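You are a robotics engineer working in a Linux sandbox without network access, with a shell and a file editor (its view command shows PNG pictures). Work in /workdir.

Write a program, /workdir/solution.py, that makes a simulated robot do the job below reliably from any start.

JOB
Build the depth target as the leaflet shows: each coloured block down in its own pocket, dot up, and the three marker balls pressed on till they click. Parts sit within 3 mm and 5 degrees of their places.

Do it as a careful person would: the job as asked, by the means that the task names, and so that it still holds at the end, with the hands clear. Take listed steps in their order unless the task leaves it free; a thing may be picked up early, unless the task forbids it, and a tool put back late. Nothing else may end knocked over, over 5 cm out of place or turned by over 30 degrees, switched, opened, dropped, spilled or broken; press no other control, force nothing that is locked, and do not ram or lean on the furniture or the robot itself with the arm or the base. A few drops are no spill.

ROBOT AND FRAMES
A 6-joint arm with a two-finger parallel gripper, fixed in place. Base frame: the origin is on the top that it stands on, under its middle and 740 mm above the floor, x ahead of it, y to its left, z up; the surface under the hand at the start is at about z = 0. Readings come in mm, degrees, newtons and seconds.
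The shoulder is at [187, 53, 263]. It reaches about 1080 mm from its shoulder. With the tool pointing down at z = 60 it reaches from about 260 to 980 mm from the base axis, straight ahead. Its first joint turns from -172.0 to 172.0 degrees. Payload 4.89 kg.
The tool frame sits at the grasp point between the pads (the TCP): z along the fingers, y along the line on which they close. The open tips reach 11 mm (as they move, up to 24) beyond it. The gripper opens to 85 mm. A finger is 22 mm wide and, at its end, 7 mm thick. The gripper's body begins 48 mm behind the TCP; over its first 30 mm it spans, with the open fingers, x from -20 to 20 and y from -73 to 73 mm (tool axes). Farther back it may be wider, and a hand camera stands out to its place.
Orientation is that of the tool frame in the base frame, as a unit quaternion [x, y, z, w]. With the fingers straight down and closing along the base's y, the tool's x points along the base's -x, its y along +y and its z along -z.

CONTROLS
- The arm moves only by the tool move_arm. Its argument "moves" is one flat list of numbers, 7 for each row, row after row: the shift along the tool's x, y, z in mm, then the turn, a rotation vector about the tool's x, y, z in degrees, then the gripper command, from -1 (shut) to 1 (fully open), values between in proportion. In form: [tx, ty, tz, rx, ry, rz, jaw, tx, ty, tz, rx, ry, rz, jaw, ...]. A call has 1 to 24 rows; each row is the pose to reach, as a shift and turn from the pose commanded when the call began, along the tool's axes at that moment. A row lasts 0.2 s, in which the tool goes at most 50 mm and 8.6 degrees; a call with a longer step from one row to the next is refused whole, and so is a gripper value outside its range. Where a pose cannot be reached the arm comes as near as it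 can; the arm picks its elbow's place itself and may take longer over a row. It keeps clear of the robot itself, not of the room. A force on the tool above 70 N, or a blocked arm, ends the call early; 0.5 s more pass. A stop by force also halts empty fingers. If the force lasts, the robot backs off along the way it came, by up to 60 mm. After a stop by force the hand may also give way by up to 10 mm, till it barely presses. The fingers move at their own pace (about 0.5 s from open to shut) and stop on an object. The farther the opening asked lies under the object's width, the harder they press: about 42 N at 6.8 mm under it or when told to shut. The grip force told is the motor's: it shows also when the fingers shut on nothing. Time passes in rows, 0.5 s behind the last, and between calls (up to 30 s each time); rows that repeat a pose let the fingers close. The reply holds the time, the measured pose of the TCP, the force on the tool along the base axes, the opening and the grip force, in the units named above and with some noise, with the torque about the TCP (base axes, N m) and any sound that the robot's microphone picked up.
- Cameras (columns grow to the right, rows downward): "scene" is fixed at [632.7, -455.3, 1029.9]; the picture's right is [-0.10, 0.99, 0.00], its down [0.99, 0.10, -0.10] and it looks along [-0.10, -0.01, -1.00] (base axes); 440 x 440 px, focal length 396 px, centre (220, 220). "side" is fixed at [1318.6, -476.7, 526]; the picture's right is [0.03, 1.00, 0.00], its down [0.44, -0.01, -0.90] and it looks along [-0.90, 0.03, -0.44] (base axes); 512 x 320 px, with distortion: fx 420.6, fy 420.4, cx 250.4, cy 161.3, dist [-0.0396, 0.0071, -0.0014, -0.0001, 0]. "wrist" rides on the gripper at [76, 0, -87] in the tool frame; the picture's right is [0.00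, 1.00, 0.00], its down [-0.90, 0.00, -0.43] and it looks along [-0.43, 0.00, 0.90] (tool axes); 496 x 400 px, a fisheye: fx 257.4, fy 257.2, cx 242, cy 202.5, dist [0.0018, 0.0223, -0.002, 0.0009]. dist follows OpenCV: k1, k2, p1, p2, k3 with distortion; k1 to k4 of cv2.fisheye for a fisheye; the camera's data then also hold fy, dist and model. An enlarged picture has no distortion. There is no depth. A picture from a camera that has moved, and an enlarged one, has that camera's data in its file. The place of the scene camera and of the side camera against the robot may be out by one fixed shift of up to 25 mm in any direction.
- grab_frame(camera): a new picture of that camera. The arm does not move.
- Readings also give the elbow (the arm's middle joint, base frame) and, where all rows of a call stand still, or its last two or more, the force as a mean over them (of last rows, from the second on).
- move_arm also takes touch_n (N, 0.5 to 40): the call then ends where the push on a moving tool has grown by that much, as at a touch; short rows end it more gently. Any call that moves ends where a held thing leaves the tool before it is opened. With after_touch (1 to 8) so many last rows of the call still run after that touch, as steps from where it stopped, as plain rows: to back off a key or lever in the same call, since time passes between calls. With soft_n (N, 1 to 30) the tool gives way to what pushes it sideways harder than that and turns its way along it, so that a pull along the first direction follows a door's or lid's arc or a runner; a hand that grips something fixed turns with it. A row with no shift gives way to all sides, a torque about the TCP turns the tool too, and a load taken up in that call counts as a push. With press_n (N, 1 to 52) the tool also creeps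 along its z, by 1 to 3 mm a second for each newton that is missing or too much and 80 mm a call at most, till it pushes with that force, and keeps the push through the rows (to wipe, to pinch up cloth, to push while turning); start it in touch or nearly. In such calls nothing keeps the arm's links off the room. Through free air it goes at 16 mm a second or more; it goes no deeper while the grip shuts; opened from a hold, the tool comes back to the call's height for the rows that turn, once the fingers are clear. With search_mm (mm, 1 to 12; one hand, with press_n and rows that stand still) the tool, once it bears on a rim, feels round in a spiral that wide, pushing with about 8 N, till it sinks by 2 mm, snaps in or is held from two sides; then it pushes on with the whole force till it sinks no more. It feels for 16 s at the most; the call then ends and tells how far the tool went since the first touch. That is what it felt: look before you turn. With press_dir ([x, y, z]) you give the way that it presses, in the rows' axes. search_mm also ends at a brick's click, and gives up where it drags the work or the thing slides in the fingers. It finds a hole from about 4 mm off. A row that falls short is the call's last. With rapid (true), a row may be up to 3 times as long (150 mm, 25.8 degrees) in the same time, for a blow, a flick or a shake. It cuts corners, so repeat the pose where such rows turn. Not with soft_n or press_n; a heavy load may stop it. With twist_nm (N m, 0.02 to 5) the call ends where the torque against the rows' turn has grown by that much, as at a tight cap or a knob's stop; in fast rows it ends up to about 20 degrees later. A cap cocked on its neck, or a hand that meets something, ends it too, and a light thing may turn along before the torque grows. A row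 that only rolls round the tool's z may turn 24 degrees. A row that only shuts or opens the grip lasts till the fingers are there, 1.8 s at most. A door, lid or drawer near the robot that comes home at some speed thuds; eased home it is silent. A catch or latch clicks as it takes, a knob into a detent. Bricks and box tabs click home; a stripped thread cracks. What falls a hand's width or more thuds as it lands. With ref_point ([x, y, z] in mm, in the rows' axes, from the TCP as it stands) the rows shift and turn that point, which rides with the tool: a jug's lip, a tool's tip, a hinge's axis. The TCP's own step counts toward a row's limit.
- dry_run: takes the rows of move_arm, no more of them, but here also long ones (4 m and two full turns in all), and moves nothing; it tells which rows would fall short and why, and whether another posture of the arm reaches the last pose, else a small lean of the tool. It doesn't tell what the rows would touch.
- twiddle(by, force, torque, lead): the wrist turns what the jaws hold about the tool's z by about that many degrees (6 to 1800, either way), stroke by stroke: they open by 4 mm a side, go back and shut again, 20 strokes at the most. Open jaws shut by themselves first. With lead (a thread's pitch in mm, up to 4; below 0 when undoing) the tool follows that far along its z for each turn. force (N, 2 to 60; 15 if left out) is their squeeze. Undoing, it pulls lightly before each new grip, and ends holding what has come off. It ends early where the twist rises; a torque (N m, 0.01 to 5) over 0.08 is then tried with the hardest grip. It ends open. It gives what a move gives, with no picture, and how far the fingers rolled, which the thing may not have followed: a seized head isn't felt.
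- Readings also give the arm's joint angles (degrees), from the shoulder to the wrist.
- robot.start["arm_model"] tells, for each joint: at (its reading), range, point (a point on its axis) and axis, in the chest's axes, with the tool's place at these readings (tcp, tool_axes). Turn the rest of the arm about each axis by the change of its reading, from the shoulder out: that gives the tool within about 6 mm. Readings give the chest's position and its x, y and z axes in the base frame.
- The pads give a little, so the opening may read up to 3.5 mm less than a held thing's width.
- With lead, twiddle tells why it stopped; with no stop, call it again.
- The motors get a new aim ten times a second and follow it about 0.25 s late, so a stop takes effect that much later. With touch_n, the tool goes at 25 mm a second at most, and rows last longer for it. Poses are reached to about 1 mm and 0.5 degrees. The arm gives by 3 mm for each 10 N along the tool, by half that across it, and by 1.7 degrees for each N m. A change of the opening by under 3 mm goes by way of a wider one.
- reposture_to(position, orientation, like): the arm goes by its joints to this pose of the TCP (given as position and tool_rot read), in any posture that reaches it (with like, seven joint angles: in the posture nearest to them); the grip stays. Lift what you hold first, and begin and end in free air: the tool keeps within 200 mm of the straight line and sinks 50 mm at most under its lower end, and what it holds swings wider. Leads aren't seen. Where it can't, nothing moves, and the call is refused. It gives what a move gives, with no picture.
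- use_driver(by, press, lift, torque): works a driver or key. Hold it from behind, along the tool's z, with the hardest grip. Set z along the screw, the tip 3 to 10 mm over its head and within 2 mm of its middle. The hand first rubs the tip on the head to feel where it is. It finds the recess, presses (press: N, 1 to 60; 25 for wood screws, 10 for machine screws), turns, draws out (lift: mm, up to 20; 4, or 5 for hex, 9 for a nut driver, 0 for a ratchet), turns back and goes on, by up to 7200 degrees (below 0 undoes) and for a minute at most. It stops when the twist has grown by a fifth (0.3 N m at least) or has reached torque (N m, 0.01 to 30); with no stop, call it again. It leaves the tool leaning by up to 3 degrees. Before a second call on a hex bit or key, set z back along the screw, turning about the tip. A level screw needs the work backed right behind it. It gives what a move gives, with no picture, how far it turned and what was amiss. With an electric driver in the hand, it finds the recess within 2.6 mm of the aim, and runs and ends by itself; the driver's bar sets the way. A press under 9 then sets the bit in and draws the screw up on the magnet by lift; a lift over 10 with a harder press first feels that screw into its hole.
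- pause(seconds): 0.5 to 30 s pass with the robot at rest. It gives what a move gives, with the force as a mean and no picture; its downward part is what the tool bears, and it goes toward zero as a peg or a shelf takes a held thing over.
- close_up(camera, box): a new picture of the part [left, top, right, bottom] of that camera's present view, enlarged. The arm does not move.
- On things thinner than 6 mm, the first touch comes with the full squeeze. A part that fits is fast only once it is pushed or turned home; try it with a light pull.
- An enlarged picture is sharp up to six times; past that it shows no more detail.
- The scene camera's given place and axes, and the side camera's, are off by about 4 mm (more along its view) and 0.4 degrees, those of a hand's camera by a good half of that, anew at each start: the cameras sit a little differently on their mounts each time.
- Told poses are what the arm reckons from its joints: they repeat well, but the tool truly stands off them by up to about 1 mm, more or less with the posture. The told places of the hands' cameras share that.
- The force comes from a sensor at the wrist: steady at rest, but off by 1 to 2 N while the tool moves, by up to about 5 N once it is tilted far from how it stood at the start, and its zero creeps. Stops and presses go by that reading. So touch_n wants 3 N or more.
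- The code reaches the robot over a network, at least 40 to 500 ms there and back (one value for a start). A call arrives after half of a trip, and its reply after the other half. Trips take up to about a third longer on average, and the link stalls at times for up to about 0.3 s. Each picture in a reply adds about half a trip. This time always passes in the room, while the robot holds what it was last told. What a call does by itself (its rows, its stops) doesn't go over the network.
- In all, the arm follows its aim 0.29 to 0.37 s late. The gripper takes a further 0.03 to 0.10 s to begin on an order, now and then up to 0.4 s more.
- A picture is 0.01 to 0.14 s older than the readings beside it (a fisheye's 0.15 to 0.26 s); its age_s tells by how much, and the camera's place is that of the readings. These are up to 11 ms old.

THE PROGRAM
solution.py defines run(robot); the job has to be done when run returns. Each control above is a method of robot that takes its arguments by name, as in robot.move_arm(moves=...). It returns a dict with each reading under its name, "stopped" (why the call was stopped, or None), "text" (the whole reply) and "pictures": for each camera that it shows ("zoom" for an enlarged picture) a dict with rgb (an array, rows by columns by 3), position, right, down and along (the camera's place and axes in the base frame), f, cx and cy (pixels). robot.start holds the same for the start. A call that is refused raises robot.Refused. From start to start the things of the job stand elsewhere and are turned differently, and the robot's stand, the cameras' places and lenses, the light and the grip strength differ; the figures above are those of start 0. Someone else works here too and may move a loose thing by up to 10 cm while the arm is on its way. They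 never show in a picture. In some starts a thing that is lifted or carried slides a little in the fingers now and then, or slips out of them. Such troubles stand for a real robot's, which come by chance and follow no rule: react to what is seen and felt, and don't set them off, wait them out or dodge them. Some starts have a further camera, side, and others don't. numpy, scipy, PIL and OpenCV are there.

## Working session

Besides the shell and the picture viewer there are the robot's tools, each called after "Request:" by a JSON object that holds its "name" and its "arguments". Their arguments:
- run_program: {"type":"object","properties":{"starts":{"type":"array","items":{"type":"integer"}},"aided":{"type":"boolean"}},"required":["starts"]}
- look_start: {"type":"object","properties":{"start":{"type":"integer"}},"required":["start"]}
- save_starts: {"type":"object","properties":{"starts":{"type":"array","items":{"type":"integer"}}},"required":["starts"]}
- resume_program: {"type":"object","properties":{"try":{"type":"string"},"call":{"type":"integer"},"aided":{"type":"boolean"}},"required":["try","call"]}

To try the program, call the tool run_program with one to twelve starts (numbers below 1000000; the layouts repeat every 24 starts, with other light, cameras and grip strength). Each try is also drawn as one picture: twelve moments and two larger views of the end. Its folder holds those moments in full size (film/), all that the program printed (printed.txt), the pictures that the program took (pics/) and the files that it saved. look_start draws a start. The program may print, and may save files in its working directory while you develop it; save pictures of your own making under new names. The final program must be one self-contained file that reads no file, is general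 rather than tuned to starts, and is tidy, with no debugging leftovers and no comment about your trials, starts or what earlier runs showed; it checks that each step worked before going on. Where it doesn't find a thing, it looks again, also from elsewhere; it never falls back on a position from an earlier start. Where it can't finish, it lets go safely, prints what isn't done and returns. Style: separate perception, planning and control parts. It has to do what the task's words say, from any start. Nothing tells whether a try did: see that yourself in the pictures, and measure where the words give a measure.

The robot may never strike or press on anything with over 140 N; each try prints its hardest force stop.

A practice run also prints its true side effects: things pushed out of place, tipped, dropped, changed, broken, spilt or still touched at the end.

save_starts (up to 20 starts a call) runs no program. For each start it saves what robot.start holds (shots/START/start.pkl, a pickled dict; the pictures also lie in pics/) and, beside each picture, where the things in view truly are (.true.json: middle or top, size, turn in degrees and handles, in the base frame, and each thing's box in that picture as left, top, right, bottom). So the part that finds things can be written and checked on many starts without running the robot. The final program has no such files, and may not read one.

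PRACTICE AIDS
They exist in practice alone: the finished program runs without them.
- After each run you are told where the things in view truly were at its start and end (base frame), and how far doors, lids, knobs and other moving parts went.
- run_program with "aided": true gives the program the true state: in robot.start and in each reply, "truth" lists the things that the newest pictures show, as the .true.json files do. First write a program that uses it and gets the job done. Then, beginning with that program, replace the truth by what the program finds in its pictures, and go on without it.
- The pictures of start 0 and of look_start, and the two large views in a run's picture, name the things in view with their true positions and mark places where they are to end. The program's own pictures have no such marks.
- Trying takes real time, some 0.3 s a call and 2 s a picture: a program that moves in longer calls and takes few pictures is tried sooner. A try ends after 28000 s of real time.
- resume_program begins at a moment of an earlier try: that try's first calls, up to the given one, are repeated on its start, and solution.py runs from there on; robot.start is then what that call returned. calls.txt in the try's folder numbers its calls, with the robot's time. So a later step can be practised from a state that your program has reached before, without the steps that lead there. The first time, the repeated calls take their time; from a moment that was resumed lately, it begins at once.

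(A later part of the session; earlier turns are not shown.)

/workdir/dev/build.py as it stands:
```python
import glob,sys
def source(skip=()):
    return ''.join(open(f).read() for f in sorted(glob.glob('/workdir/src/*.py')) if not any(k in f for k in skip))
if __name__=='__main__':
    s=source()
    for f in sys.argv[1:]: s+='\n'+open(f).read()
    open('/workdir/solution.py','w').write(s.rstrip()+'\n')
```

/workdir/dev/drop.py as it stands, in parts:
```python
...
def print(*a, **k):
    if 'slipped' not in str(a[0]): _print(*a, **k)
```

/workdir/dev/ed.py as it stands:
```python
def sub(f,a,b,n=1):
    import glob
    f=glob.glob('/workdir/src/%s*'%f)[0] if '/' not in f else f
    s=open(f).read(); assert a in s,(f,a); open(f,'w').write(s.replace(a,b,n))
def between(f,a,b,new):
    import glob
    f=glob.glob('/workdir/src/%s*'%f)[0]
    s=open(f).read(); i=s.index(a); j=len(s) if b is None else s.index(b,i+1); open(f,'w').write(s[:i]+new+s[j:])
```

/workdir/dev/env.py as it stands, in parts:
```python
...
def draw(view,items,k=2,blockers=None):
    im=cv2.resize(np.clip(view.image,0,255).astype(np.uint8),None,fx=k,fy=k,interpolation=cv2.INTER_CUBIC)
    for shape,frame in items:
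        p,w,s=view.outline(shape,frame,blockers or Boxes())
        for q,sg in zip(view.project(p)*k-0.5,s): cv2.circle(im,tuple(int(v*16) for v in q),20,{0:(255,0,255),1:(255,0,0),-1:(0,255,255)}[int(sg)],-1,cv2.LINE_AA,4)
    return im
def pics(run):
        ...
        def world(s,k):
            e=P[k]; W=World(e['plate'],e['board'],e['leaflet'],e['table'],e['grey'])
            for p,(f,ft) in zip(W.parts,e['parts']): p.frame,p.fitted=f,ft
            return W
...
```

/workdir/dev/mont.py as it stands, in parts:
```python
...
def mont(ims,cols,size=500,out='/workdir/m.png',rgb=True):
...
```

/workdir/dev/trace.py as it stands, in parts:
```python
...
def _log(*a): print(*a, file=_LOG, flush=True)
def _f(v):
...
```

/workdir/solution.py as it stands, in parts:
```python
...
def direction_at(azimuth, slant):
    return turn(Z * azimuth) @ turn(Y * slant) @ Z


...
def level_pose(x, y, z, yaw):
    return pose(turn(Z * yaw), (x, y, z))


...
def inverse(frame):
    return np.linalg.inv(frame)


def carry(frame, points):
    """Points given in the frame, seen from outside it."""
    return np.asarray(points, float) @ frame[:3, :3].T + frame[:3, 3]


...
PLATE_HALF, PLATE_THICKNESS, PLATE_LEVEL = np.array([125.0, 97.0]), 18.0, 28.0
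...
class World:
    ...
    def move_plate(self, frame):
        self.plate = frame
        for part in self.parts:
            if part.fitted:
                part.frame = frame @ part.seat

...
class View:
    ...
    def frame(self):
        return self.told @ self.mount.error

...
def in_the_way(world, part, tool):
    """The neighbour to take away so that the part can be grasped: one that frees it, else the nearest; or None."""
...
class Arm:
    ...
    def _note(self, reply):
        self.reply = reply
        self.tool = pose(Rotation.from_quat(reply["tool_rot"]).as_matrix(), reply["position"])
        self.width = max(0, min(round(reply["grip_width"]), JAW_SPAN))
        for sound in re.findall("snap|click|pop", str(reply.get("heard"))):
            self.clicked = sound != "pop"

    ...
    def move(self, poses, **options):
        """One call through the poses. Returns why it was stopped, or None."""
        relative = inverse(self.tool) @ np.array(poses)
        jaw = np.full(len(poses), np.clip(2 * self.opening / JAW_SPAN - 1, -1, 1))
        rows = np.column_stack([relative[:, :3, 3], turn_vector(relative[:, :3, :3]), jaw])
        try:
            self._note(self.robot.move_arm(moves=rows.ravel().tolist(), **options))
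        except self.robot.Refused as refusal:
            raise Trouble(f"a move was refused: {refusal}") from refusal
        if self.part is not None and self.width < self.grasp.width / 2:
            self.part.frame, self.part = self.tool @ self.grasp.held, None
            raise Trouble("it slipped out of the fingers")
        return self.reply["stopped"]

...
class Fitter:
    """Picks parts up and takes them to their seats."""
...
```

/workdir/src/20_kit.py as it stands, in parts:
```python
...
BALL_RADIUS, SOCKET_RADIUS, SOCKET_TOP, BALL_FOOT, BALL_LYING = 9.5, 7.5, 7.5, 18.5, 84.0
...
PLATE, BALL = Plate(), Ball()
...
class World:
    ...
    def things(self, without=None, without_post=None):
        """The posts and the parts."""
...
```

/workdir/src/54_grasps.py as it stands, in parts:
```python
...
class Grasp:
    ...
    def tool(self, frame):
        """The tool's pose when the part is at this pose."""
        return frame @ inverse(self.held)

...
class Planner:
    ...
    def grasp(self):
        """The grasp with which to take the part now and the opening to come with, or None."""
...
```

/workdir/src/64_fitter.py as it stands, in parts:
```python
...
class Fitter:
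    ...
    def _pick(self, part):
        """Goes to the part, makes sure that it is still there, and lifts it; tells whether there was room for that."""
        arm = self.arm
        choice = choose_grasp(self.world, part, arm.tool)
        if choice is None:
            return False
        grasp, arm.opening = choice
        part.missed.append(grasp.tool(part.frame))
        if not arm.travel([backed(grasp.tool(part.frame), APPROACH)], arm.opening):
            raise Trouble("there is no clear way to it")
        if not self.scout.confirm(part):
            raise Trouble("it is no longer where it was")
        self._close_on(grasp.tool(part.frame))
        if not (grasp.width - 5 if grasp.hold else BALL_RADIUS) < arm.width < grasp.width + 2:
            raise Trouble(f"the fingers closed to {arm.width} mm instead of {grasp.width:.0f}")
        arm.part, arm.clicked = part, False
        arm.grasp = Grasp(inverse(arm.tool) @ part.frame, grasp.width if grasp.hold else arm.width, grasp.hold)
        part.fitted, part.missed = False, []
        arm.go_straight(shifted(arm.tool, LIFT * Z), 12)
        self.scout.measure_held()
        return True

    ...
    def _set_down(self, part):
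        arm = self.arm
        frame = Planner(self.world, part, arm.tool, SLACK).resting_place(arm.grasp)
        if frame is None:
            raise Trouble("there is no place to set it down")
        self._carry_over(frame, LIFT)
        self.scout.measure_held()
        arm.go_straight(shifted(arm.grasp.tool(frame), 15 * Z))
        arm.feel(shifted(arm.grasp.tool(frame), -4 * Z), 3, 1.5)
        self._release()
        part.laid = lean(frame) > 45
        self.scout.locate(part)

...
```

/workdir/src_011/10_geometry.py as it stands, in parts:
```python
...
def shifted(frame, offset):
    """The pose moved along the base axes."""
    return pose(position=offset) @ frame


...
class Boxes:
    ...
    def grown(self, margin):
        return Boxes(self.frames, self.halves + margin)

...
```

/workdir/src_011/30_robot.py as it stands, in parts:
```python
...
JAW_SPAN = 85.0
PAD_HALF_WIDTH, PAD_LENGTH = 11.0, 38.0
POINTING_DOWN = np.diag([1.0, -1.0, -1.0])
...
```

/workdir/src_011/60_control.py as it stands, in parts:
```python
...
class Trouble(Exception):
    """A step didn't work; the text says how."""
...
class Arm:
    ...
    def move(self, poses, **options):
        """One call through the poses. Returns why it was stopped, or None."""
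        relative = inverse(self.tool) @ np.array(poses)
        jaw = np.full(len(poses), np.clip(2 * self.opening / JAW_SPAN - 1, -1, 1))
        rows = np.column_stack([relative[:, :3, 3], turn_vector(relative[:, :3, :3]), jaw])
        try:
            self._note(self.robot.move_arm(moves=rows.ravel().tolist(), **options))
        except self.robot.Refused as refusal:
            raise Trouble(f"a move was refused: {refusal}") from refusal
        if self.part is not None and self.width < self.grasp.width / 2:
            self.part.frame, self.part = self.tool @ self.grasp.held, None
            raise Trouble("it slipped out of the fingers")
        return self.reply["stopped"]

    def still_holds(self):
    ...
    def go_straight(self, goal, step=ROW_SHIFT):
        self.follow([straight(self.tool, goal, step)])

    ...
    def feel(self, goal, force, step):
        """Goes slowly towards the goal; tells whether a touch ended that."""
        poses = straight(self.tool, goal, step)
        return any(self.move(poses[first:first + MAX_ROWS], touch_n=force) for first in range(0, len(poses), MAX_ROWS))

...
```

```bash
cd /workdir && sed -n 303,334p runs/015_start32/log.txt | cut -c1-170; cat > /tmp/a.py <<'E'
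exec(open('dev/env.py').read())
P=pics('015_start32'); Q=pics('015_start45')
ims=[cv2.resize(np.clip(P[k].image,0,255).astype(np.uint8),(400,400)) for k in (50,51,52)]
for k in (170,175):
    W=Q.world(k); ims.append(cv2.resize(draw(Q[k],[(PLATE,W.plate)],2,W.things().grown(2)),(400,400)))
mont(ims,5,320)
E
python /tmp/a.py
```

```text
      fit_shape red [789.8 204.8 26.0 yaw-109.1 lean90.5] (v49) (2 1.50 1 1) (1 1 0.30 1 1) -> Fit(0.95 [789.9 204.3 26.5 yaw-86.5 lean90.2]) 0.0s
      => True
    . #126 t276 rows2  [774.3, 187.3, 77.8] F [-0.3, 0.1, 0.3] w 46.8 0.0  
    * #127 t279 rows7 {'touch_n': 5} [781.7, 195.5, 46.6] F [0.0, 0.3, 0.5] w 46.4 0.1  
    * #128 t280 rows4 {'touch_n': 4} [783.0, 197.7, 39.9] F [-0.3, 0.2, 0.4] w 46.4 0.1  
    . #129 t282 rows2  [782.9, 197.7, 40.1] F [-0.65, -0.28, 0.55] w 32.0 30.4  
    . #130 t283 rows4  [783.8, 197.9, 69.7] F [-0.5, 0.3, -1.0] w 22.0 30.5  
    fit_held red [783.8 197.9 69.7 yaw-133.9 lean159.6] [-4.2 -0.5 16.1 yaw-179.5 lean110.2] (v50) -> Fit(0.19 [791.2 205.4 53.8 yaw46.4 lean86.1]) 0.4s
    => True
  _carry_to_seat red block
  _set_down red block
    plan.resting_place Grasp(w32 slant69.8 hold0.72 at [-4.2 -0.5 16.1]) -> [356.5 321.2 37.0 yaw90.0 lean0.0] 0.1s
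    . #132 t290 rows24  [355.3, 332.7, 148.1] F [-1.41, -1.0, -2.53] w 22.0 31.3  
    . #133 t291 rows3  [356.4, 334.7, 76.2] F [-0.6, -1.5, -2.8] w 22.0 30.8  
    fit_held red [356.4 334.7 76.2 yaw-90.5 lean110.0] [-4.2 -0.5 16.1 yaw-179.5 lean110.2] (v51) -> Fit(0.18 [356.8 319.9 66.0 yaw90.2 lean4.7]) 0.5s
    . #135 t293 rows2  [355.4, 335.1, 61.8] F [-1.2, -1.5, -2.8] w 22.0 30.9  
    * #136 t296 rows13 {'touch_n': 3} [356.5, 335.1, 48.4] F [-0.9, -1.2, -1.4] w 22.0 30.8 stopped in row 12: the force on the tool changed by as much  
    . #137 t298 rows2  [356.6, 335.1, 48.4] F [-1.15, -1.36, -1.96] w 28.8 0.0  
    . #138 t299 rows5  [356.4, 381.5, 65.5] F [-0.9, -1.7, -2.3] w 28.8 0.1  
    locate red block
      inspect red block [357.  321.5  38.9]
        _look_anew red block [357.  321.5  38.9] () ()
          . #139 t304 rows17  [412.6, 418.7, 122.4] F [-0.3, -0.6, -0.9] w 28.8 0.0  
          => True
        recognise red [357.  321.5  38.9] (v52) -> Fit(0.96 [355.9 296.9 36.4 yaw106.8 lean0.3]) 0.5s
        _look_anew red block [355.9 296.9  36.4] (v52) ()
          . #141 t309 rows17  [454.3, 296.1, 134.5] F [0.2, -0.3, 0.1] w 28.8 0.0  
          => True
        recognise red [355.9 296.9  36.4] (v52 v53) -> Fit(0.95 [356.0 297.0 36.5 yaw106.9 lean0.2]) 0.8s
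        => True
advance red block
  _pick red block
```

View /workdir/m.png

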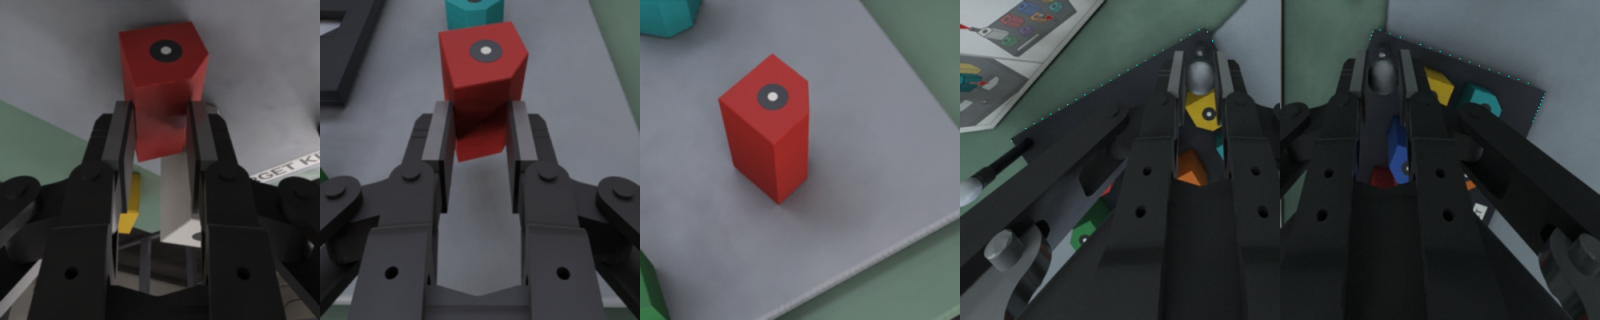

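```bash
cd /workdir && echo "touch 5 calls: $(cat runs/01[0-5]_*/log.txt | grep -c "touch_n': 5")"; cat runs/01[0-5]_*/log.txt | grep "touch_n': 5" | grep stopped | awk '{w=0; for(i=1;i<=NF;i++) if($i=="w") w=$(i+1); print (w<20?"ball":"other")}' | sort | uniq -c
grep -H "touch_n': 5" runs/01[0-5]_*/log.txt | grep stopped | grep -v " w 1[0-9]\." | cut -c1-150 | head
python - <<'E'
exec(open('dev/ed.py').read())
sub('60','''        if self.part is not None and self.width < self.grasp.width / 2:
            self.part.frame, self.part = self.tool @ self.grasp.held, None
            raise Trouble("it slipped out of the fingers")
        return self.reply["stopped"]
''','''        if self.part is not None:
            self._check_grip()
        return self.reply["stopped"]

    def _check_grip(self):
        """Fingers that have closed further hold the part only by an edge, or no longer at all."""
        if self.width < self.grasp.width / 2:
            self.part.frame, self.part = self.tool @ self.grasp.held, None
            raise Trouble("it slipped out of the fingers")
        if self.grasp.hold and self.width < self.grasp.width - PAD_GIVE:
            self.grasp = replace(self.grasp, width=self.width, hold=0.0)
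            raise Trouble("it is slipping between the fingers")
''')
sub('30','PAD_HALF_WIDTH, PAD_LENGTH = 11.0, 38.0','PAD_HALF_WIDTH, PAD_LENGTH, PAD_GIVE = 11.0, 38.0, 5.0')
sub('64','(grasp.width - 5 if grasp.hold else BALL_RADIUS)','(grasp.width - PAD_GIVE if grasp.hold else BALL_RADIUS)')
sub('64','''        arm.go_straight(shifted(arm.grasp.tool(frame), 15 * Z))
        arm.feel(shifted(arm.grasp.tool(frame), -4 * Z), 3, 1.5)
''','''        if not arm.feel(shifted(arm.grasp.tool(frame), 15 * Z), 5, 5):
            arm.feel(shifted(arm.grasp.tool(frame), -4 * Z), 3, 1.5)
''')
E
grep -n "self.reply" src/*.py; sed -i "s/if 'slipped' not in str(a\[0\])/if 'slipp' not in str(a[0])/" dev/drop.py
python - <<'E'
import re,glob,collections
c=collections.Counter()
for f in glob.glob('/workdir/runs/01[0-5]_*/log.txt'):
    for l in open(f):
        m=re.search(r' w ([\d.]+) ([\d.]+)',l)
        if m and float(m[2])>5: c[round(float(m[1]))]+=1
print(sorted(c.items()))
E
```

```text
touch 5 calls: 1441
    129 ball
src/60_control.py:28:        self.reply = reply
src/60_control.py:50:        return self.reply["stopped"]
[(0, 1815), (14, 1), (18, 32), (19, 1199), (22, 5), (24, 5), (28, 5), (30, 5), (32, 3131), (36, 10), (42, 15), (45, 150), (48, 11), (60, 10)]
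```

```bash
cd /workdir && python - <<'E'
exec(open('dev/ed.py').read())
sub('60','''        self.reply = reply
''','')
sub('60','''            self._note(self.robot.move_arm(moves=rows.ravel().tolist(), **options))
        except self.robot.Refused as refusal:
            raise Trouble(f"a move was refused: {refusal}") from refusal
''','''            reply = self.robot.move_arm(moves=rows.ravel().tolist(), **options)
        except self.robot.Refused as refusal:
            raise Trouble(f"a move was refused: {refusal}") from refusal
        self._note(reply)
''')
sub('60','return self.reply["stopped"]','return reply["stopped"]')
E
cat > dev/force.py <<'E'

_forced = [0]; _moved = [0]
_cg = choose_grasp
def choose_grasp(world, part, tool):
    on_plate = np.all(abs(carry(inverse(world.plate), part.frame[:3, 3])[:2]) < PLATE_HALF)
    if on_plate and not part.fitted and _forced[0] < 2 and part in _dropped and part not in _forced and in_the_way(world, part, tool):
        _forced[0] += 1; _forced.append(part); _log('FORCED', part.name)
        return None
    return _cg(world, part, tool)
_put0 = Fitter._put
def _put1(self, part):
    k = self.world.parts.index(part)
    if k in (0, 5) and k not in _moved[1:] and self.arm.grasp.slant < 20:
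        _moved.append(k); r = np.random.default_rng(int(abs(self.scout.mount.error[:3, 3]).sum() * 1e6) + k)
        self.world.move_plate(self.world.plate @ level_pose(*(direction_at(r.uniform(0, 360), 90) * r.uniform(15, 95))[:2], 0, r.uniform(-20, 20)))
        _log('PLATE BELIEF MOVED', _f(self.world.plate))
    return _put0(self, part)
Fitter._put = _put1
E
python dev/build.py dev/trace.py dev/drop.py dev/force.py && python -c "import ast;ast.parse(open('/workdir/solution.py').read())"
```

```text
(no output)
```

Request:
{"name": "run_program", "arguments": {"starts": [52,55,59,67]}}

```text
start 52: the program ran to its end; ended at 1550 s after 730 calls; force stops 0; side effects: none; picture: runs/016_start52/film.png
truly, at the start (base frame, mm): target plate middle [505.0, -356.0, 45.0], turned 135.0 degrees; white block middle [555.0, -561.0, 43.0], turned -136.0 degrees; red block middle [246.0, -184.0, 37.0], turned -42.0 degrees; blue block middle [294.0, -368.0, 30.0], turned -71.0 degrees; yellow block middle [725.0, -407.0, 34.0], turned 12.0 degrees; green block middle [375.0, -83.0, 28.0], turned -49.0 degrees; purple block middle [597.0, -147.0, 18.0], turned 104.0 degrees; orange block middle [824.0, -462.0, 31.0], turned -58.0 degrees; teal block middle [544.0, -81.0, 15.0], turned -126.0 degrees; marker ball middle [751.0, -569.0, 9.0], turned -156.0 degrees; marker ball middle [624.0, -286.0, 24.0], turned 121.0 degrees; marker ball middle [677.0, -251.0, 24.0], turned -60.0 degrees; target kit board middle [533.0, -328.0, 5.0], turned 135.0 degrees; leaflet middle [298.0, -624.0, 133.0], turned 135.0 degrees
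truly, at the end (base frame, mm): target plate middle [505.0, -356.0, 45.0], turned 135.0 degrees; white block middle [548.0, -440.0, 51.0], turned 135.0 degrees; red block middle [506.0, -398.0, 45.0], turned 45.0 degrees; blue block middle [463.0, -355.0, 48.0], turned -135.0 degrees; yellow block middle [420.0, -314.0, 42.0], turned -45.0 degrees; green block middle [590.0, -398.0, 36.0], turned -135.0 degrees; purple block middle [547.0, -355.0, 30.0], turned 135.0 degrees; orange block middle [505.0, -314.0, 39.0], turned -45.0 degrees; teal block middle [463.0, -271.0, 33.0], turned 45.0 degrees; marker ball middle [524.0, -492.0, 86.0], turned 48.0 degrees; marker ball middle [521.0, -255.0, 56.0], turned 110.0 degrees; marker ball middle [368.0, -337.0, 71.0], turned -97.0 degrees; target kit board middle [533.0, -328.0, 5.0], turned 135.0 degrees; leaflet middle [298.0, -624.0, 133.0], turned 135.0 degrees
truly, parts that move: brown mailer left inner wall turns from 90 (shut) to 0 (open) degrees: 0 at the start, 0 to 0 on the way, 0 at the end
The teal block: it is no longer where it was.
All parts are fitted.

start 55: the program ran to its end; ended at 1232 s after 653 calls; force stops 0; side effects: none; picture: runs/016_start55/film.png
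truly, at the start (base frame, mm): target plate middle [719.0, -135.0, 45.0], turned -180.0 degrees; white block middle [950.0, -295.0, 33.0], turned -131.0 degrees; red block middle [488.0, 45.0, 37.0], turned -51.0 degrees; blue block middle [537.0, -40.0, 40.0], turned 166.0 degrees; yellow block middle [1017.0, -190.0, 34.0], turned 153.0 degrees; green block middle [603.0, 42.0, 28.0], turned 113.0 degrees; purple block middle [974.0, 30.0, 22.0], turned 54.0 degrees; orange block middle [818.0, -303.0, 21.0], turned -84.0 degrees; teal block middle [569.0, -277.0, 15.0], turned -157.0 degrees; marker ball middle [859.0, 63.0, 24.0], turned 55.0 degrees; marker ball middle [671.0, 84.0, 14.0], turned -77.0 degrees; marker ball middle [747.0, 4.0, 24.0], turned 132.0 degrees; target kit board middle [719.0, -95.0, 5.0], turned -180.0 degrees
truly, at the end (base frame, mm): target plate middle [719.0, -135.0, 45.0], turned -180.0 degrees; white block middle [809.0, -165.0, 51.0], turned 180.0 degrees; red block middle [749.0, -165.0, 45.0], turned 90.0 degrees; blue block middle [689.0, -164.0, 48.0], turned -90.0 degrees; yellow block middle [629.0, -165.0, 42.0], turned 0.0 degrees; green block middle [809.0, -105.0, 36.0], turned -90.0 degrees; purple block middle [749.0, -104.0, 30.0], turned -180.0 degrees; orange block middle [689.0, -104.0, 39.0], turned 0.0 degrees; teal block middle [629.0, -105.0, 33.0], turned 90.0 degrees; marker ball middle [609.0, -218.0, 71.0], turned 23.0 degrees; marker ball middle [829.0, -218.0, 86.0], turned 32.0 degrees; marker ball middle [659.0, -52.0, 56.0], turned 124.0 degrees; target kit board middle [719.0, -95.0, 5.0], turned -180.0 degrees; leaflet middle [768.0, -452.0, 133.0], turned 178.0 degrees
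The green block: it is no longer where it was.
All parts are fitted.

start 59: the program ran to its end; ended at 3327 s after 1730 calls; force stops 0; side effects: target ball0 on the floor; picture: runs/016_start59/film.png
truly, at the start (base frame, mm): target plate middle [523.0, -428.0, 45.0], turned 132.0 degrees; white block middle [375.0, -566.0, 33.0], turned -180.0 degrees; red block middle [349.0, -347.0, 37.0], turned -95.0 degrees; blue block middle [267.0, -367.0, 40.0], turned 163.0 degrees; yellow block middle [532.0, -710.0, 24.0], turned 69.0 degrees; green block middle [235.0, -438.0, 18.0], turned -14.0 degrees; purple block middle [653.0, -667.0, 22.0], turned -142.0 degrees; orange block middle [652.0, -296.0, 16.0], turned 73.0 degrees; teal block middle [330.0, -462.0, 25.0], turned -5.0 degrees; marker ball middle [667.0, -758.0, 24.0], turned -160.0 degrees; marker ball middle [402.0, -187.0, 24.0], turned 30.0 degrees; marker ball middle [612.0, -285.0, 14.0], turned -12.0 degrees
truly, at the end (base frame, mm): target plate middle [523.0, -428.0, 45.0], turned 132.0 degrees; white block middle [561.0, -516.0, 51.0], turned 132.0 degrees; red block middle [521.0, -471.0, 45.0], turned 42.0 degrees; blue block middle [481.0, -426.0, 48.0], turned -139.0 degrees; yellow block middle [441.0, -381.0, 42.0], turned -48.0 degrees; green block middle [606.0, -476.0, 36.0], turned -138.0 degrees; purple block middle [566.0, -431.0, 30.0], turned 131.0 degrees; orange block middle [526.0, -386.0, 39.0], turned -49.0 degrees; teal block middle [486.0, -341.0, 33.0], turned 41.0 degrees; marker ball middle [651.0, -252.0, -731.0], turned 146.0 degrees; marker ball middle [388.0, -401.0, 71.0], turned -142.0 degrees; marker ball middle [534.0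, -566.0, 86.0], turned 180.0 degrees; target kit board middle [548.0, -470.0, 5.0], turned 135.0 degrees; leaflet middle [334.0, -737.0, 133.0], turned 136.0 degrees
The ball for the middle post: it didn't click onto its post.
The ball for the short post: it is nowhere to be seen.
The ball for the short post: it is nowhere to be seen.
The ball for the short post: it is nowhere to be seen.
The ball for the short post: it is nowhere to be seen.
The ball for the short post: it is nowhere to be seen.
The ball for the short post: it is nowhere to be seen.
The ball for the short post: it is nowhere to be seen.
The ball for the short post: it is nowhere to be seen.
The ball for the short post: it is nowhere to be seen.
The ball for the short post: it is nowhere to be seen.
The ball for the short post: it is nowhere to be seen.
The ball for the short post: it is nowhere to be seen.
The ball for the short post: it is nowhere to be seen.
The ball for the short post: it is nowhere to be seen.
The ball for the short post: it is nowhere to be seen.
The ball for the short post: it is nowhere to be seen.
The ball for the short post: it is nowhere to be seen.
The ball for the short post: it is nowhere to be seen.
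The ball for the short post: it is nowhere to be seen.
The ball for the short post: it is nowhere to be seen.
The ball for the short post: it is nowhere to be seen.
The ball for the short post: it is nowhere to be seen.
The ball for the short post: it is nowhere to be seen.
Stopping: the ball for the short post could not be fitted.
Not done: ball for the short post

start 67: the program ran to its end; ended at 1937 s after 885 calls; force stops 0; side effects: none; picture: runs/016_start67/film.png
truly, at the start (base frame, mm): target plate middle [770.0, -135.0, 45.0], turned 180.0 degrees; white block middle [1061.0, 25.0, 43.0], turned 84.0 degrees; red block middle [506.0, -70.0, 37.0], turned 37.0 degrees; blue block middle [534.0, -160.0, 40.0], turned -26.0 degrees; yellow block middle [1046.0, -152.0, 34.0], turned 70.0 degrees; green block middle [496.0, 30.0, 28.0], turned -155.0 degrees; purple block middle [949.0, -144.0, 22.0], turned -40.0 degrees; orange block middle [892.0, -296.0, 21.0], turned -40.0 degrees; teal block middle [703.0, 45.0, 25.0], turned -33.0 degrees; marker ball middle [965.0, 27.0, 24.0], turned 1.0 degrees; marker ball middle [619.0, 62.0, 24.0], turned -90.0 degrees; marker ball middle [685.0, -328.0, 9.0], turned -178.0 degrees
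truly, at the end (base frame, mm): target plate middle [770.0, -135.0, 45.0], turned 180.0 degrees; white block middle [860.0, -165.0, 51.0], turned -180.0 degrees; red block middle [800.0, -165.0, 45.0], turned 90.0 degrees; blue block middle [740.0, -165.0, 48.0], turned -90.0 degrees; yellow block middle [680.0, -165.0, 42.0], turned 0.0 degrees; green block middle [860.0, -105.0, 36.0], turned -90.0 degrees; purple block middle [800.0, -105.0, 30.0], turned 180.0 degrees; orange block middle [740.0, -105.0, 39.0], turned 0.0 degrees; teal block middle [680.0, -105.0, 33.0], turned 90.0 degrees; marker ball middle [710.0, -52.0, 56.0], turned -87.0 degrees; marker ball middle [880.0, -218.0, 86.0], turned 75.0 degrees; marker ball middle [660.0, -218.0, 71.0], turned 165.0 degrees; target kit board middle [770.0, -95.0, 5.0], turned -180.0 degrees; leaflet middle [812.0, -465.0, 133.0], turned -180.0 degrees
The red block: it is no longer where it was.
The red block: it is no longer where it was.
The red block: it is nowhere to be seen.
The red block: it is nowhere to be seen.
The red block: it is nowhere to be seen.
The red block: it is nowhere to be seen.
The red block: it is nowhere to be seen.
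The red block: it is no longer where it was.
All parts are fitted.
```

```bash
cd /workdir && python dev/summ.py 016 | cut -c1-420; grep -n "DROP\|FORCED\|BELIEF" runs/016_start59/log.txt | tr '\n' ';' | cut -c1-900; echo; n=$(grep -n "^advance red" runs/016_start67/log.txt | head -1 | cut -d: -f1); sed -n "$n,\$p" runs/016_start67/log.txt | grep -v '^ *\. #\|_look_anew\|=> True' | head -75 | cut -c1-190
```

```text
016_start52 insp 31 calibr 0.94 fit_sh 0.27 fit_he 0.64 refit_ 0.19 slips 10.00 searches 1.00 fit_shB 0.86 fit_heB 0.74 review 0.87 reviewB 0.80 h -0.1..8.8 snaps 3
    519 in_the_way pur | 558 in_the_way pur | 561 in_the_way pur | 646 find_plate_aga | 740 survey | 854 find_plate_aga | 933 teal: it is no longer where it was
016_start55 insp 26 calibr 0.98 fit_sh 0.07 fit_he 0.71 refit_ 0.08 slips 6.00 searches 2.00 fit_shB 0.74 fit_heB 0.68 review 0.91 reviewB 0.88 h -0.1..7.6 snaps 3
    202 find_plate_aga | 377 in_the_way pur | 380 in_the_way pur | 522 green: it is no longer where it was | 563 find_plate_aga | 745 in_the_way ora | 748 in_the_way ora | 1012 plan.rough_gra
016_start59 insp 137 calibr 0.99 fit_sh 0.89 fit_he 0.79 slips 7.00 refit_ 0.19 searches 1.00 fit_shB 0.87 fit_heB 0.53 h -1.7..9.2 snaps 2
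    229 in_the_way red | 280 find_plate_aga | 453 in_the_way pur | 456 in_the_way pur | 566 in_the_way whi | 569 in_the_way whi | 760 find_plate_aga | 1179 ball middle: it didn't click onto its post | 1284 ball short heard thud, thud | 1362 survey | 1444 ball short: recover TROUBLE it is nowhere to be seen | 1449 survey | 1547 ball short: recover TROUBLE it is nowhere to be seen | 1552 survey | 1636 ball short: recov
016_start67 insp 50 calibr 0.98 fit_sh 0.24 fit_he 0.75 slips 7.00 refit_ 0.13 searches 1.00 fit_shB 0.82 fit_heB 0.65 review 0.90 reviewB 0.90 h -0.0..8.9 snaps 3
    232 in_the_way red | 239 red: it is no longer where it was | 338 find_plate_aga | 478 in_the_way blu | 481 in_the_way blu | 491 blue: it is no longer where it was | 569 survey | 632 blue: recover TROUBLE it is nowhere to be seen | 636 survey | 700 blue: recover TROUBLE it is nowhere to be seen | 704 survey | 764 blue: recover TROUBLE it is nowhere to be seen | 768 survey | 831 blue: recover TROUBLE it is nowhere 
199:PLATE BELIEF MOVED [500.6 -401.0 27.9 yaw140.8 lean0.3];203:DROP red block [-21.  30. 123.];427:DROP purple block [-51. -27. 119.];455:FORCED purple block;540:DROP white block [-90.  29. 131.];568:FORCED white block;756:PLATE BELIEF MOVED [513.8 -416.5 27.7 yaw112.2 lean0.2];910:DROP orange block [ 74.  16. 120.];984:DROP ball for the tall post [-110.   80.  109.];1124:DROP ball for the middle post [109.  83. 110.];1286:DROP ball for the short post [ 57. -81. 114.];

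advance red block
  _pick red block
    choose_grasp red block [888.3 -49.5 114.7 yaw19.6 lean138.6] -> (Grasp(w32 slant0.0 hold1.00 at [ 0.   0.  15.6]) 46.00) 0.6s
    confirm red block
      fit_shape red [505.8 -69.9 36.4 yaw36.9 lean0.2] (v32) (2 1.50 1 1) (1 1 0.30 1 1) -> Fit(0.98 [505.8 -69.9 37.0 yaw36.9 lean0.1]) 0.0s
    * #72 t196 rows7 {'touch_n': 5} [506.2, -70.0, 60.3] F [0.5, 0.0, 0.3] w 45.9 0.0  
    * #73 t198 rows4 {'touch_n': 4} [505.2, -69.7, 52.3] F [0.5, 0.4, 0.2] w 45.9 0.0  
    fit_held red [505.1 -69.7 82.6 yaw-53.0 lean179.6] [0.6 -0.2 15.4 yaw-89.9 lean179.7] (v33) -> Fit(0.93 [505.2 -70.1 67.2 yaw37.1 lean0.5]) 0.5s
PLATE BELIEF MOVED [746.0 -186.9 27.9 yaw173.3 lean0.1]
  _carry_to_seat red block
DROP red block [-23.  26. 125.]
  _carry_to_seat TROUBLE it slipped out of the fingers
advance TROUBLE it slipped out of the fingers
recover 
  find red block
    _try_places red block (v34 v35) [ 765.6 -216.    25. ] ([ 772.3 -220.2   44.9])
      candidates red (v34 v35) [ 765.6 -216.    25. ] -> ([ 789.6 -290.    22. ]) 0.1s
      recognise red [ 772.3 -220.2   44.9] (v34 v35) -> Fit(0.00 [755.9 -236.0 44.7 yaw64.8 lean99.6]) 0.9s
      recognise red [ 789.6 -290.    22. ] (v34 v35) -> Fit(0.97 [791.0 -284.6 26.7 yaw-80.4 lean178.9]) 0.6s
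      inspect red block [ 791.  -284.6   26.7]
        recognise red [ 791.  -284.6   26.7] (v36) -> Fit(0.98 [791.5 -283.5 27.2 yaw-80.5 lean179.9]) 0.5s
        recognise red [ 791.5 -283.5   27.2] (v36 v37) -> Fit(0.97 [791.3 -284.0 26.3 yaw-80.4 lean179.8]) 1.0s
advance red block
  _pick red block
    in_the_way red block [777.0 -274.5 165.3 yaw150.1 lean163.1] -> None 0.0s
    choose_grasp red block [777.0 -274.5 165.3 yaw150.1 lean163.1] -> (Grasp(w32 slant150.0 hold0.69 at [ 4.   0.  33.6]) 46.00) 0.5s
    confirm red block
      fit_shape red [791.3 -284.0 26.3 yaw-80.4 lean179.8] (v38) (2 1.50 1 1) (1 1 0.30 1 1) -> Fit(0.24 [790.7 -282.8 26.2 yaw-78.9 lean179.1]) 0.0s
      => False
  _pick TROUBLE it is no longer where it was
advance TROUBLE it is no longer where it was
recover 
  find red block
    _try_places red block (v39 v40) [ 791.3 -284.    25. ] ()
      candidates red (v39 v40) [ 791.3 -284.    25. ] -> ([ 703.3 -282.    22. ]) 0.1s
      recognise red [ 703.3 -282.    22. ] (v39 v40) -> Fit(0.97 [704.4 -282.1 27.1 yaw-77.8 lean179.8]) 0.7s
      inspect red block [ 704.4 -282.1   27.1]
        recognise red [ 704.4 -282.1   27.1] (v41) -> Fit(0.86 [704.4 -282.8 27.5 yaw-78.0 lean179.7]) 0.6s
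        recognise red [ 704.4 -282.8   27.5] (v41 v42) -> Fit(0.90 [704.8 -282.2 26.3 yaw-77.9 lean180.0]) 1.0s
advance red block
  _pick red block
    choose_grasp red block [736.8 -271.0 162.2 yaw-58.0 lean160.7] -> (Grasp(w32 slant150.0 hold0.69 at [ 4.   0.  33.6]) 46.00) 0.7s
    confirm red block
      fit_shape red [704.8 -282.2 26.3 yaw-77.9 lean180.0] (v43) (2 1.50 1 1) (1 1 0.30 1 1) -> Fit(0.99 [704.2 -281.9 27.0 yaw-77.8 lean179.9]) 0.0s
    * #107 t279 rows7 {'touch_n': 5} [700.1, -265.7, 65.1] F [0.1, 1.9, 0.1] w 46.7 0.0  
    * #108 t281 rows4 {'touch_n': 4} [701.4, -268.6, 58.3] F [0.3, 1.9, -0.1] w 46.4 0.2  
    fit_held red [701.7 -268.7 88.4 yaw102.1 lean149.9] [4.5 -0.5 34.0 yaw180.0 lean30.2] (v44) -> Fit(0.97 [704.5 -281.9 56.8 yaw-77.8 lean179.9]) 0.3s
  _carry_to_seat red block
  _set_down red block
    plan.resting_place Grasp(w32 slant150.0 hold0.69 at [ 4.2 -0.2 34.2]) -> [795.5 -8.1 26.0 yaw60.0 lean90.0] 0.3s
    fit_held red [779.9 -34.9 69.2 yaw59.9 lean119.6] [4.2 -0.2 34.2 yaw179.9 lean30.0] (v45) -> Fit(0.97 [795.7 -8.0 55.7 yaw39.3 lean89.7]) 0.4s
    * #115 t295 rows3 {'touch_n': 5} [780.2, -35.6, 57.7] F [1.8, -1.0, 1.0] w 32.1 28.5 stopped in row 3: the force on the tool changed by as much a 
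    locate red block
      inspect red block [795.9  -8.8  44. ]
        recognise red [795.9  -8.8  44. ] (v46) -> Fit(0.55 [776.6 -11.5 41.4 yaw-34.9 lean61.8]) 0.6s
        recognise red [795.9  -8.8  44. ] (v46 v47) -> Fit(0.47 [777.6 -3.1 27.6 yaw-19.2 lean95.7]) 0.8s
        recognise red [795.9  -8.8  44. ] (v46 v47 v48) -> Fit(0.43 [778.3 -2.8 30.4 yaw-18.1 lean96.1]) 1.1s
        recognise red [795.9  -8.8  44. ] (v46 v47 v48 v49) -> Fit(0.49 [778.4 -2.8 30.8 yaw-18.1 lean94.3]) 1.3s
        => False
      find red block
        _try_places red block (v50 v51) [795.9  -8.8  25. ] ()
          candidates red (v50 v51) [795.9  -8.8  25. ] -> ([773.9  -0.8  22. ]) 0.1s
          recognise red [773.9  -0.8  22. ] (v50 v51) -> Fit(0.86 [774.1 -2.1 26.5 yaw-21.9 lean89.6]) 0.8s
          inspect red block [774.1  -2.1  26.5]
            recognise red [774.1  -2.1  26.5] (v52) -> Fit(0.95 [774.7 -2.6 25.6 yaw-22.0 lean89.9]) 0.5s
            recognise red [774.7  -2.6  25.6] (v52 v53) -> Fit(0.94 [774.7 -2.7 25.9 yaw-22.0 lean90.0]) 0.7s
advance red block
  _pick red block
    choose_grasp red block [804.6 -58.3 149.5 yaw-120.1 lean145.8] -> (Grasp(w32 slant20.0 hold0.99 at [ 0.   0.  18.6]) 46.00) 0.1s
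    confirm red block
      fit_shape red [774.7 -2.7 25.9 yaw-22.0 lean90.0] (v54) (2 1.50 1 1) (1 1 0.30 1 1) -> Fit(0.97 [774.5 -2.0 25.7 yaw-22.0 lean89.9]) 0.0s
    * #137 t349 rows7 {'touch_n': 5} [783.6, 21.1, 35.1] F [-2.1, 3.7, 0.2] w 45.9 0.1  
    * #138 t350 rows4 {'touch_n': 4} [781.2, 14.4, 31.8] F [-2.1, 3.3, 0.4] w 45.9 0.0  
    fit_held red [781.2 14.5 61.7 yaw-111.4 lean110.1] [0.3 -0.1 18.9 yaw-90.0 lean160.0] (v55) -> Fit(0.92 [774.7 -2.0 55.4 yaw-22.0 lean90.6]) 0.4s
  _carry_to_seat red block
```

```bash
cd /workdir && awk 'NR>=440 && NR<=590 {print NR": "$0}' runs/016_start67/log.txt | grep -v ': *\. #\|_look_anew\|=> True' | cut -c1-175 | head -62; echo ...; grep -n "^recover\|^advance" runs/016_start67/log.txt | sed -n 14,34p | tr '\n' ';'
```

```text
442:     * #209 t498 rows7 {'touch_n': 5} [534.2, -160.0, 63.2] F [-0.4, 0.1, 0.3] w 45.9 0.1  
443:     * #210 t500 rows4 {'touch_n': 4} [533.7, -159.8, 55.1] F [0.0, -0.1, 0.2] w 45.9 0.0  
446:     fit_held blue [533.4 -159.3 85.2 yaw64.5 lean179.5] [-0.1 -0.1 15.6 yaw89.9 lean179.8] (v84) -> Fit(0.89 [533.7 -159.6 69.5 yaw-25.6 lean0.6]) 0.6s
448:   _carry_to_seat blue block
450:     * #215 t510 rows15  [740.7, -164.4, 155.6] F [-0.72, 0.09, -0.21] w 40.0 0.1  {'heard': 'thud'}
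451: DROP blue block [ 29.  30. 128.]
453:   _carry_to_seat TROUBLE it slipped out of the fingers
454: advance TROUBLE it slipped out of the fingers
455: recover 
458:   find blue block
461:     _try_places blue block (v85 v86) [ 740.4 -164.9   25. ] ([ 740.  -164.7   47.9])
462:       candidates blue (v85 v86) [ 740.4 -164.9   25. ] -> ([ 786.4 -232.9   22. ] [ 771.  -205.7   39.9] [ 775.  -205.7   74.9] [ 779.  -205.7   99.9]) 0.1s
463:       recognise blue [ 740.  -164.7   47.9] (v85 v86) -> Fit(0.00 [724.4 -164.4 39.8 yaw-87.8 lean115.8]) 0.9s
464:       recognise blue [ 786.4 -232.9   22. ] (v85 v86) -> Fit(0.36 [782.3 -217.3 32.3 yaw55.8 lean169.6]) 0.7s
465:       recognise blue [ 771.  -205.7   39.9] (v85 v86) -> Fit(0.89 [775.5 -207.6 45.2 yaw-55.2 lean89.1]) 0.7s
466:       inspect blue block [ 775.5 -207.6   45.2]
470:         recognise blue [ 775.5 -207.6   45.2] (v87) -> Fit(0.92 [775.5 -208.0 44.7 yaw111.2 lean90.1]) 0.6s
474:         recognise blue [ 775.5 -208.    44.7] (v87 v88) -> Fit(0.90 [775.4 -207.5 43.3 yaw-96.0 lean90.0]) 0.9s
477: advance blue block
478:   _pick blue block
479:     in_the_way blue block [705.9 -236.7 161.7 yaw122.1 lean142.6] -> red block 1.7s
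480: FORCED blue block
481:     => False
482:   in_the_way blue block [705.9 -236.7 161.7 yaw122.1 lean142.6] -> red block 1.7s
483:   _clear_away red block
484:     _pick red block
485:       choose_grasp red block [705.9 -236.7 161.7 yaw122.1 lean142.6] -> (Grasp(w32 slant0.0 hold0.60 at [ 0.   0.  33.6]) 46.00) 0.4s
487:       confirm red block
488:         fit_shape red [800.0 -164.8 45.0 yaw90.0 lean0.0] (v89) (2 1.50 1 1) (1 1 0.30 1 1) -> Fit(0.36 [800.1 -164.7 45.3 yaw90.0 lean0.5]) 0.0s
489:         => False
490:     _pick TROUBLE it is no longer where it was
491:   _clear_away TROUBLE it is no longer where it was
492: advance TROUBLE it is no longer where it was
493: recover 
496:   find red block
499:     _try_places red block (v90 v91) [ 800.  -164.8   25. ] ([ 800.  -164.8   45. ])
500:       candidates red (v90 v91) [ 800.  -164.8   25. ] -> ([ 801.  -163.8   40. ] [ 795.  -161.7   75. ] [ 793.  -159.7  100. ]) 0.1s
501:       recognise red [ 800.  -164.8   45. ] (v90 v91) -> Fit(0.34 [793.0 -164.3 57.8 yaw-89.1 lean96.8]) 0.9s
502:       recognise red [ 801.  -163.8   40. ] (v90 v91) -> Fit(0.46 [802.4 -164.6 46.1 yaw90.2 lean7.1]) 0.7s
503:       recognise red [ 795.  -161.7   75. ] (v90 v91) -> Fit(0.46 [791.9 -164.2 60.5 yaw175.4 lean109.9]) 0.7s
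504:       recognise red [ 793.  -159.7  100. ] (v90 v91) -> Fit(0.47 [792.5 -161.3 77.1 yaw-174.5 lean137.0]) 0.8s
505:       inspect red block [ 801.  -163.8   40. ]
509:         recognise red [ 801.  -163.8   40. ] (v92) -> Fit(0.47 [801.8 -165.1 46.4 yaw90.1 lean7.2]) 0.6s
513:         recognise red [ 801.  -163.8   40. ] (v92 v93) -> Fit(0.47 [802.2 -164.9 45.9 yaw90.0 lean7.0]) 0.9s
517:         recognise red [ 801.  -163.8   40. ] (v92 v93 v94) -> Fit(0.47 [802.2 -164.8 45.8 yaw90.1 lean7.1]) 1.3s
521:         recognise red [ 801.  -163.8   40. ] (v92 v93 v94 v95) -> Fit(0.51 [803.7 -155.1 56.5 yaw-0.7 lean90.3]) 1.3s
522:         => False
523:       inspect red block [ 795.  -161.7   75. ]
527:         recognise red [ 795.  -161.7   75. ] (v96) -> Fit(0.67 [806.9 -159.0 67.7 yaw0.5 lean88.3]) 0.4s
531:         recognise red [ 806.9 -159.    67.7] (v96 v97) -> Fit(0.53 [804.4 -154.6 57.2 yaw162.8 lean88.2]) 0.7s
535:         recognise red [ 806.9 -159.    67.7] (v96 v97 v98) -> Fit(0.53 [804.0 -155.5 56.0 yaw-173.6 lean90.8]) 1.0s
539:         recognise red [ 806.9 -159.    67.7] (v96 v97 v98 v99) -> Fit(0.54 [804.0 -153.7 56.7 yaw176.8 lean90.2]) 1.4s
540:         => False
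541:       inspect red block [ 793.  -159.7  100. ]
545:         recognise red [ 793.  -159.7  100. ] (v100) -> Fit(0.00 [785.5 -166.8 107.0 yaw61.6 lean67.9]) 0.6s
549:         recognise red [ 793.  -159.7  100. ] (v100 v101) -> Fit(0.03 [785.9 -166.0 106.3 yaw133.7 lean120.4]) 0.9s
550:         => False
551:       inspect red block [ 800.  -164.8   45. ]
555:         recognise red [ 800.  -164.8   45. ] (v102) -> Fit(0.94 [801.8 -165.5 47.0 yaw90.0 lean7.2]) 0.6s
559:         recognise red [ 801.8 -165.5   47. ] (v102 v103) -> Fit(0.46 [803.7 -154.5 57.0 yaw-178.9 lean93.0]) 0.9s
563:         recognise red [ 801.8 -165.5   47. ] (v102 v103 v104) -> Fit(0.43 [803.9 -154.0 56.7 yaw179.1 lean90.0]) 1.2s
567:         recognise red [ 801.8 -165.5   47. ] (v102 v103 v104 v105) -> Fit(0.51 [804.1 -155.3 56.4 yaw-179.2 lean90.1]) 1.5s
...
477:advance blue block;492:advance TROUBLE it is no longer where it was;493:recover ;633:recover TROUBLE it is nowhere to be seen;634:recover ;701:recover TROUBLE it is nowhere to be seen;702:recover ;765:recover TROUBLE it is nowhere to be seen;766:recover ;832:recover TROUBLE it is nowhere to be seen;833:recover ;895:recover TROUBLE it is nowhere to be seen;896:recover ;921:advance red block;969:advance TROUBLE it is no longer where it was;970:recover ;990:advance blue block;1025:advance blue block;1059:advance purple block;1079:advance TROUBLE it slipped out of the fingers;1080:recover ;
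```

```bash
cd /workdir && awk 'NR>=896 && NR<=990 {print NR": "$0}' runs/016_start67/log.txt | grep -v ': *\. #\|_look_anew\|=> True' | cut -c1-175 | head -40; cat > /tmp/a.py <<'E'
exec(open('dev/env.py').read())
P=pics('016_start67'); ims=[]
for k in (87,89,92,93,94,95,102,103):
    W=P.world(k); red=W.parts[0]; f=W.plate@red.seat
    ims.append(cv2.resize(draw(P[k],[(red.shape,f)],2,W.things(red).grown(2)),(400,400)))
mont(ims,4,400)
E
python /tmp/a.py
```

```text
896: recover 
898:   find red block
899:     survey 
904:       => ((v189 v190 v192 v194) (v191 v193))
905:     _try_places red block (v189 v190 v192 v194)
906:       candidates red (v189 v190 v192 v194) None -> ([ 803.  -161.8   40. ] [ 801.  -159.8   75. ] [ 803.  -157.8  100. ]) 0.6s
907:       recognise red [ 803.  -161.8   40. ] (v189 v190 v192 v194) -> Fit(0.54 [793.7 -166.3 57.2 yaw-148.4 lean100.5]) 1.0s
908:       recognise red [ 801.  -159.8   75. ] (v189 v190 v192 v194) -> Fit(0.59 [791.5 -163.1 62.3 yaw-91.3 lean103.0]) 0.9s
909:       recognise red [ 803.  -157.8  100. ] (v189 v190 v192 v194) -> Fit(0.58 [797.7 -159.9 90.5 yaw-93.8 lean158.1]) 0.6s
910:       inspect red block [ 801.  -159.8   75. ]
914:         recognise red [ 801.  -159.8   75. ] (v195) -> Fit(0.73 [805.9 -165.7 53.2 yaw88.8 lean132.8]) 0.6s
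918:         recognise red [ 805.9 -165.7   53.2] (v195 v196) -> Fit(0.94 [801.9 -164.7 46.6 yaw90.1 lean6.8]) 0.8s
921: advance red block
922:   _pick red block
923:     in_the_way red block [749.0 -143.9 179.4 yaw-149.9 lean146.7] -> blue block 0.4s
924: FORCED red block
925:     => False
926:   in_the_way red block [749.0 -143.9 179.4 yaw-149.9 lean146.7] -> blue block 0.4s
927:   _clear_away blue block
928:     _pick blue block
929:       choose_grasp blue block [749.0 -143.9 179.4 yaw-149.9 lean146.7] -> (Grasp(w60 slant90.0 hold0.97 at [0.  0.  8.1]) 74.00) 0.2s
931:       confirm blue block
932:         fit_shape blue [775.4 -207.5 43.3 yaw-96.0 lean90.0] (v197) (2 1.50 1 1) (1 1 0.30 1 1) -> Fit(0.91 [775.3 -207.4 44.1 yaw97.5 lean90.1]) 0.0s
935:       * #443 t1042 rows7 {'touch_n': 5} [775.0, -207.4, 60.8] F [-0.4, -0.4, 0.6] w 74.5 0.0  
936:       * #444 t1044 rows5 {'touch_n': 4} [775.4, -207.2, 52.8] F [0.1, 0.0, 0.7] w 74.5 0.1  
939:       fit_held blue [775.8 -207.2 82.1 yaw-124.2 lean179.7] [0.2 -0.0 8.7 yaw-162.6 lean90.1] (v198) -> Fit(0.93 [775.4 -207.6 73.7 yaw134.5 lean90.1]) 0.5s
941:     _set_down blue block
942:       plan.resting_place Grasp(w60 slant89.9 hold0.97 at [0.6 0.  8.5]) -> [553.8 -201.0 26.0 yaw-60.0 lean90.0] 0.2s
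944:       fit_held blue [554.0 -200.9 64.1 yaw-149.7 lean179.8] [0.6 0.0 8.5 yaw-150.8 lean90.1] (v199) -> Fit(0.86 [553.9 -201.0 55.9 yaw16.1 lean89.9]) 0.4s
945:       * #450 t1056 rows3 {'touch_n': 5} [554.0, -200.9, 49.1] F [0.1, -0.4, -0.3] w 59.9 29.0  
946:       * #451 t1059 rows13 {'touch_n': 3} [554.0, -201.2, 35.0] F [0.0, 0.3, 1.0] w 59.9 28.5 stopped in row 12: the force on the tool changed by as much  
949:       locate blue block
950:         inspect blue block [ 553.8 -201.4   26.8]
954:           recognise blue [ 553.8 -201.4   26.8] (v200) -> Fit(0.90 [553.6 -201.7 26.1 yaw91.4 lean90.2]) 0.7s
958:           recognise blue [ 553.6 -201.7   26.1] (v200 v201) -> Fit(0.88 [553.9 -201.4 25.3 yaw-73.5 lean90.0]) 0.8s
960:   _clear_away red block
961:     _pick red block
962:       choose_grasp red block [496.2 -186.7 152.5 yaw119.8 lean146.8] -> (Grasp(w32 slant0.0 hold1.00 at [ 0.   0.  15.6]) 46.00) 0.0s
964:       confirm red block
965:         fit_shape red [801.9 -164.7 46.6 yaw90.1 lean6.8] (v202) (2 1.50 1 1) (1 1 0.30 1 1) -> Fit(0.59 [800.2 -165.1 46.8 yaw89.5 lean8.5]) 0.0s
```

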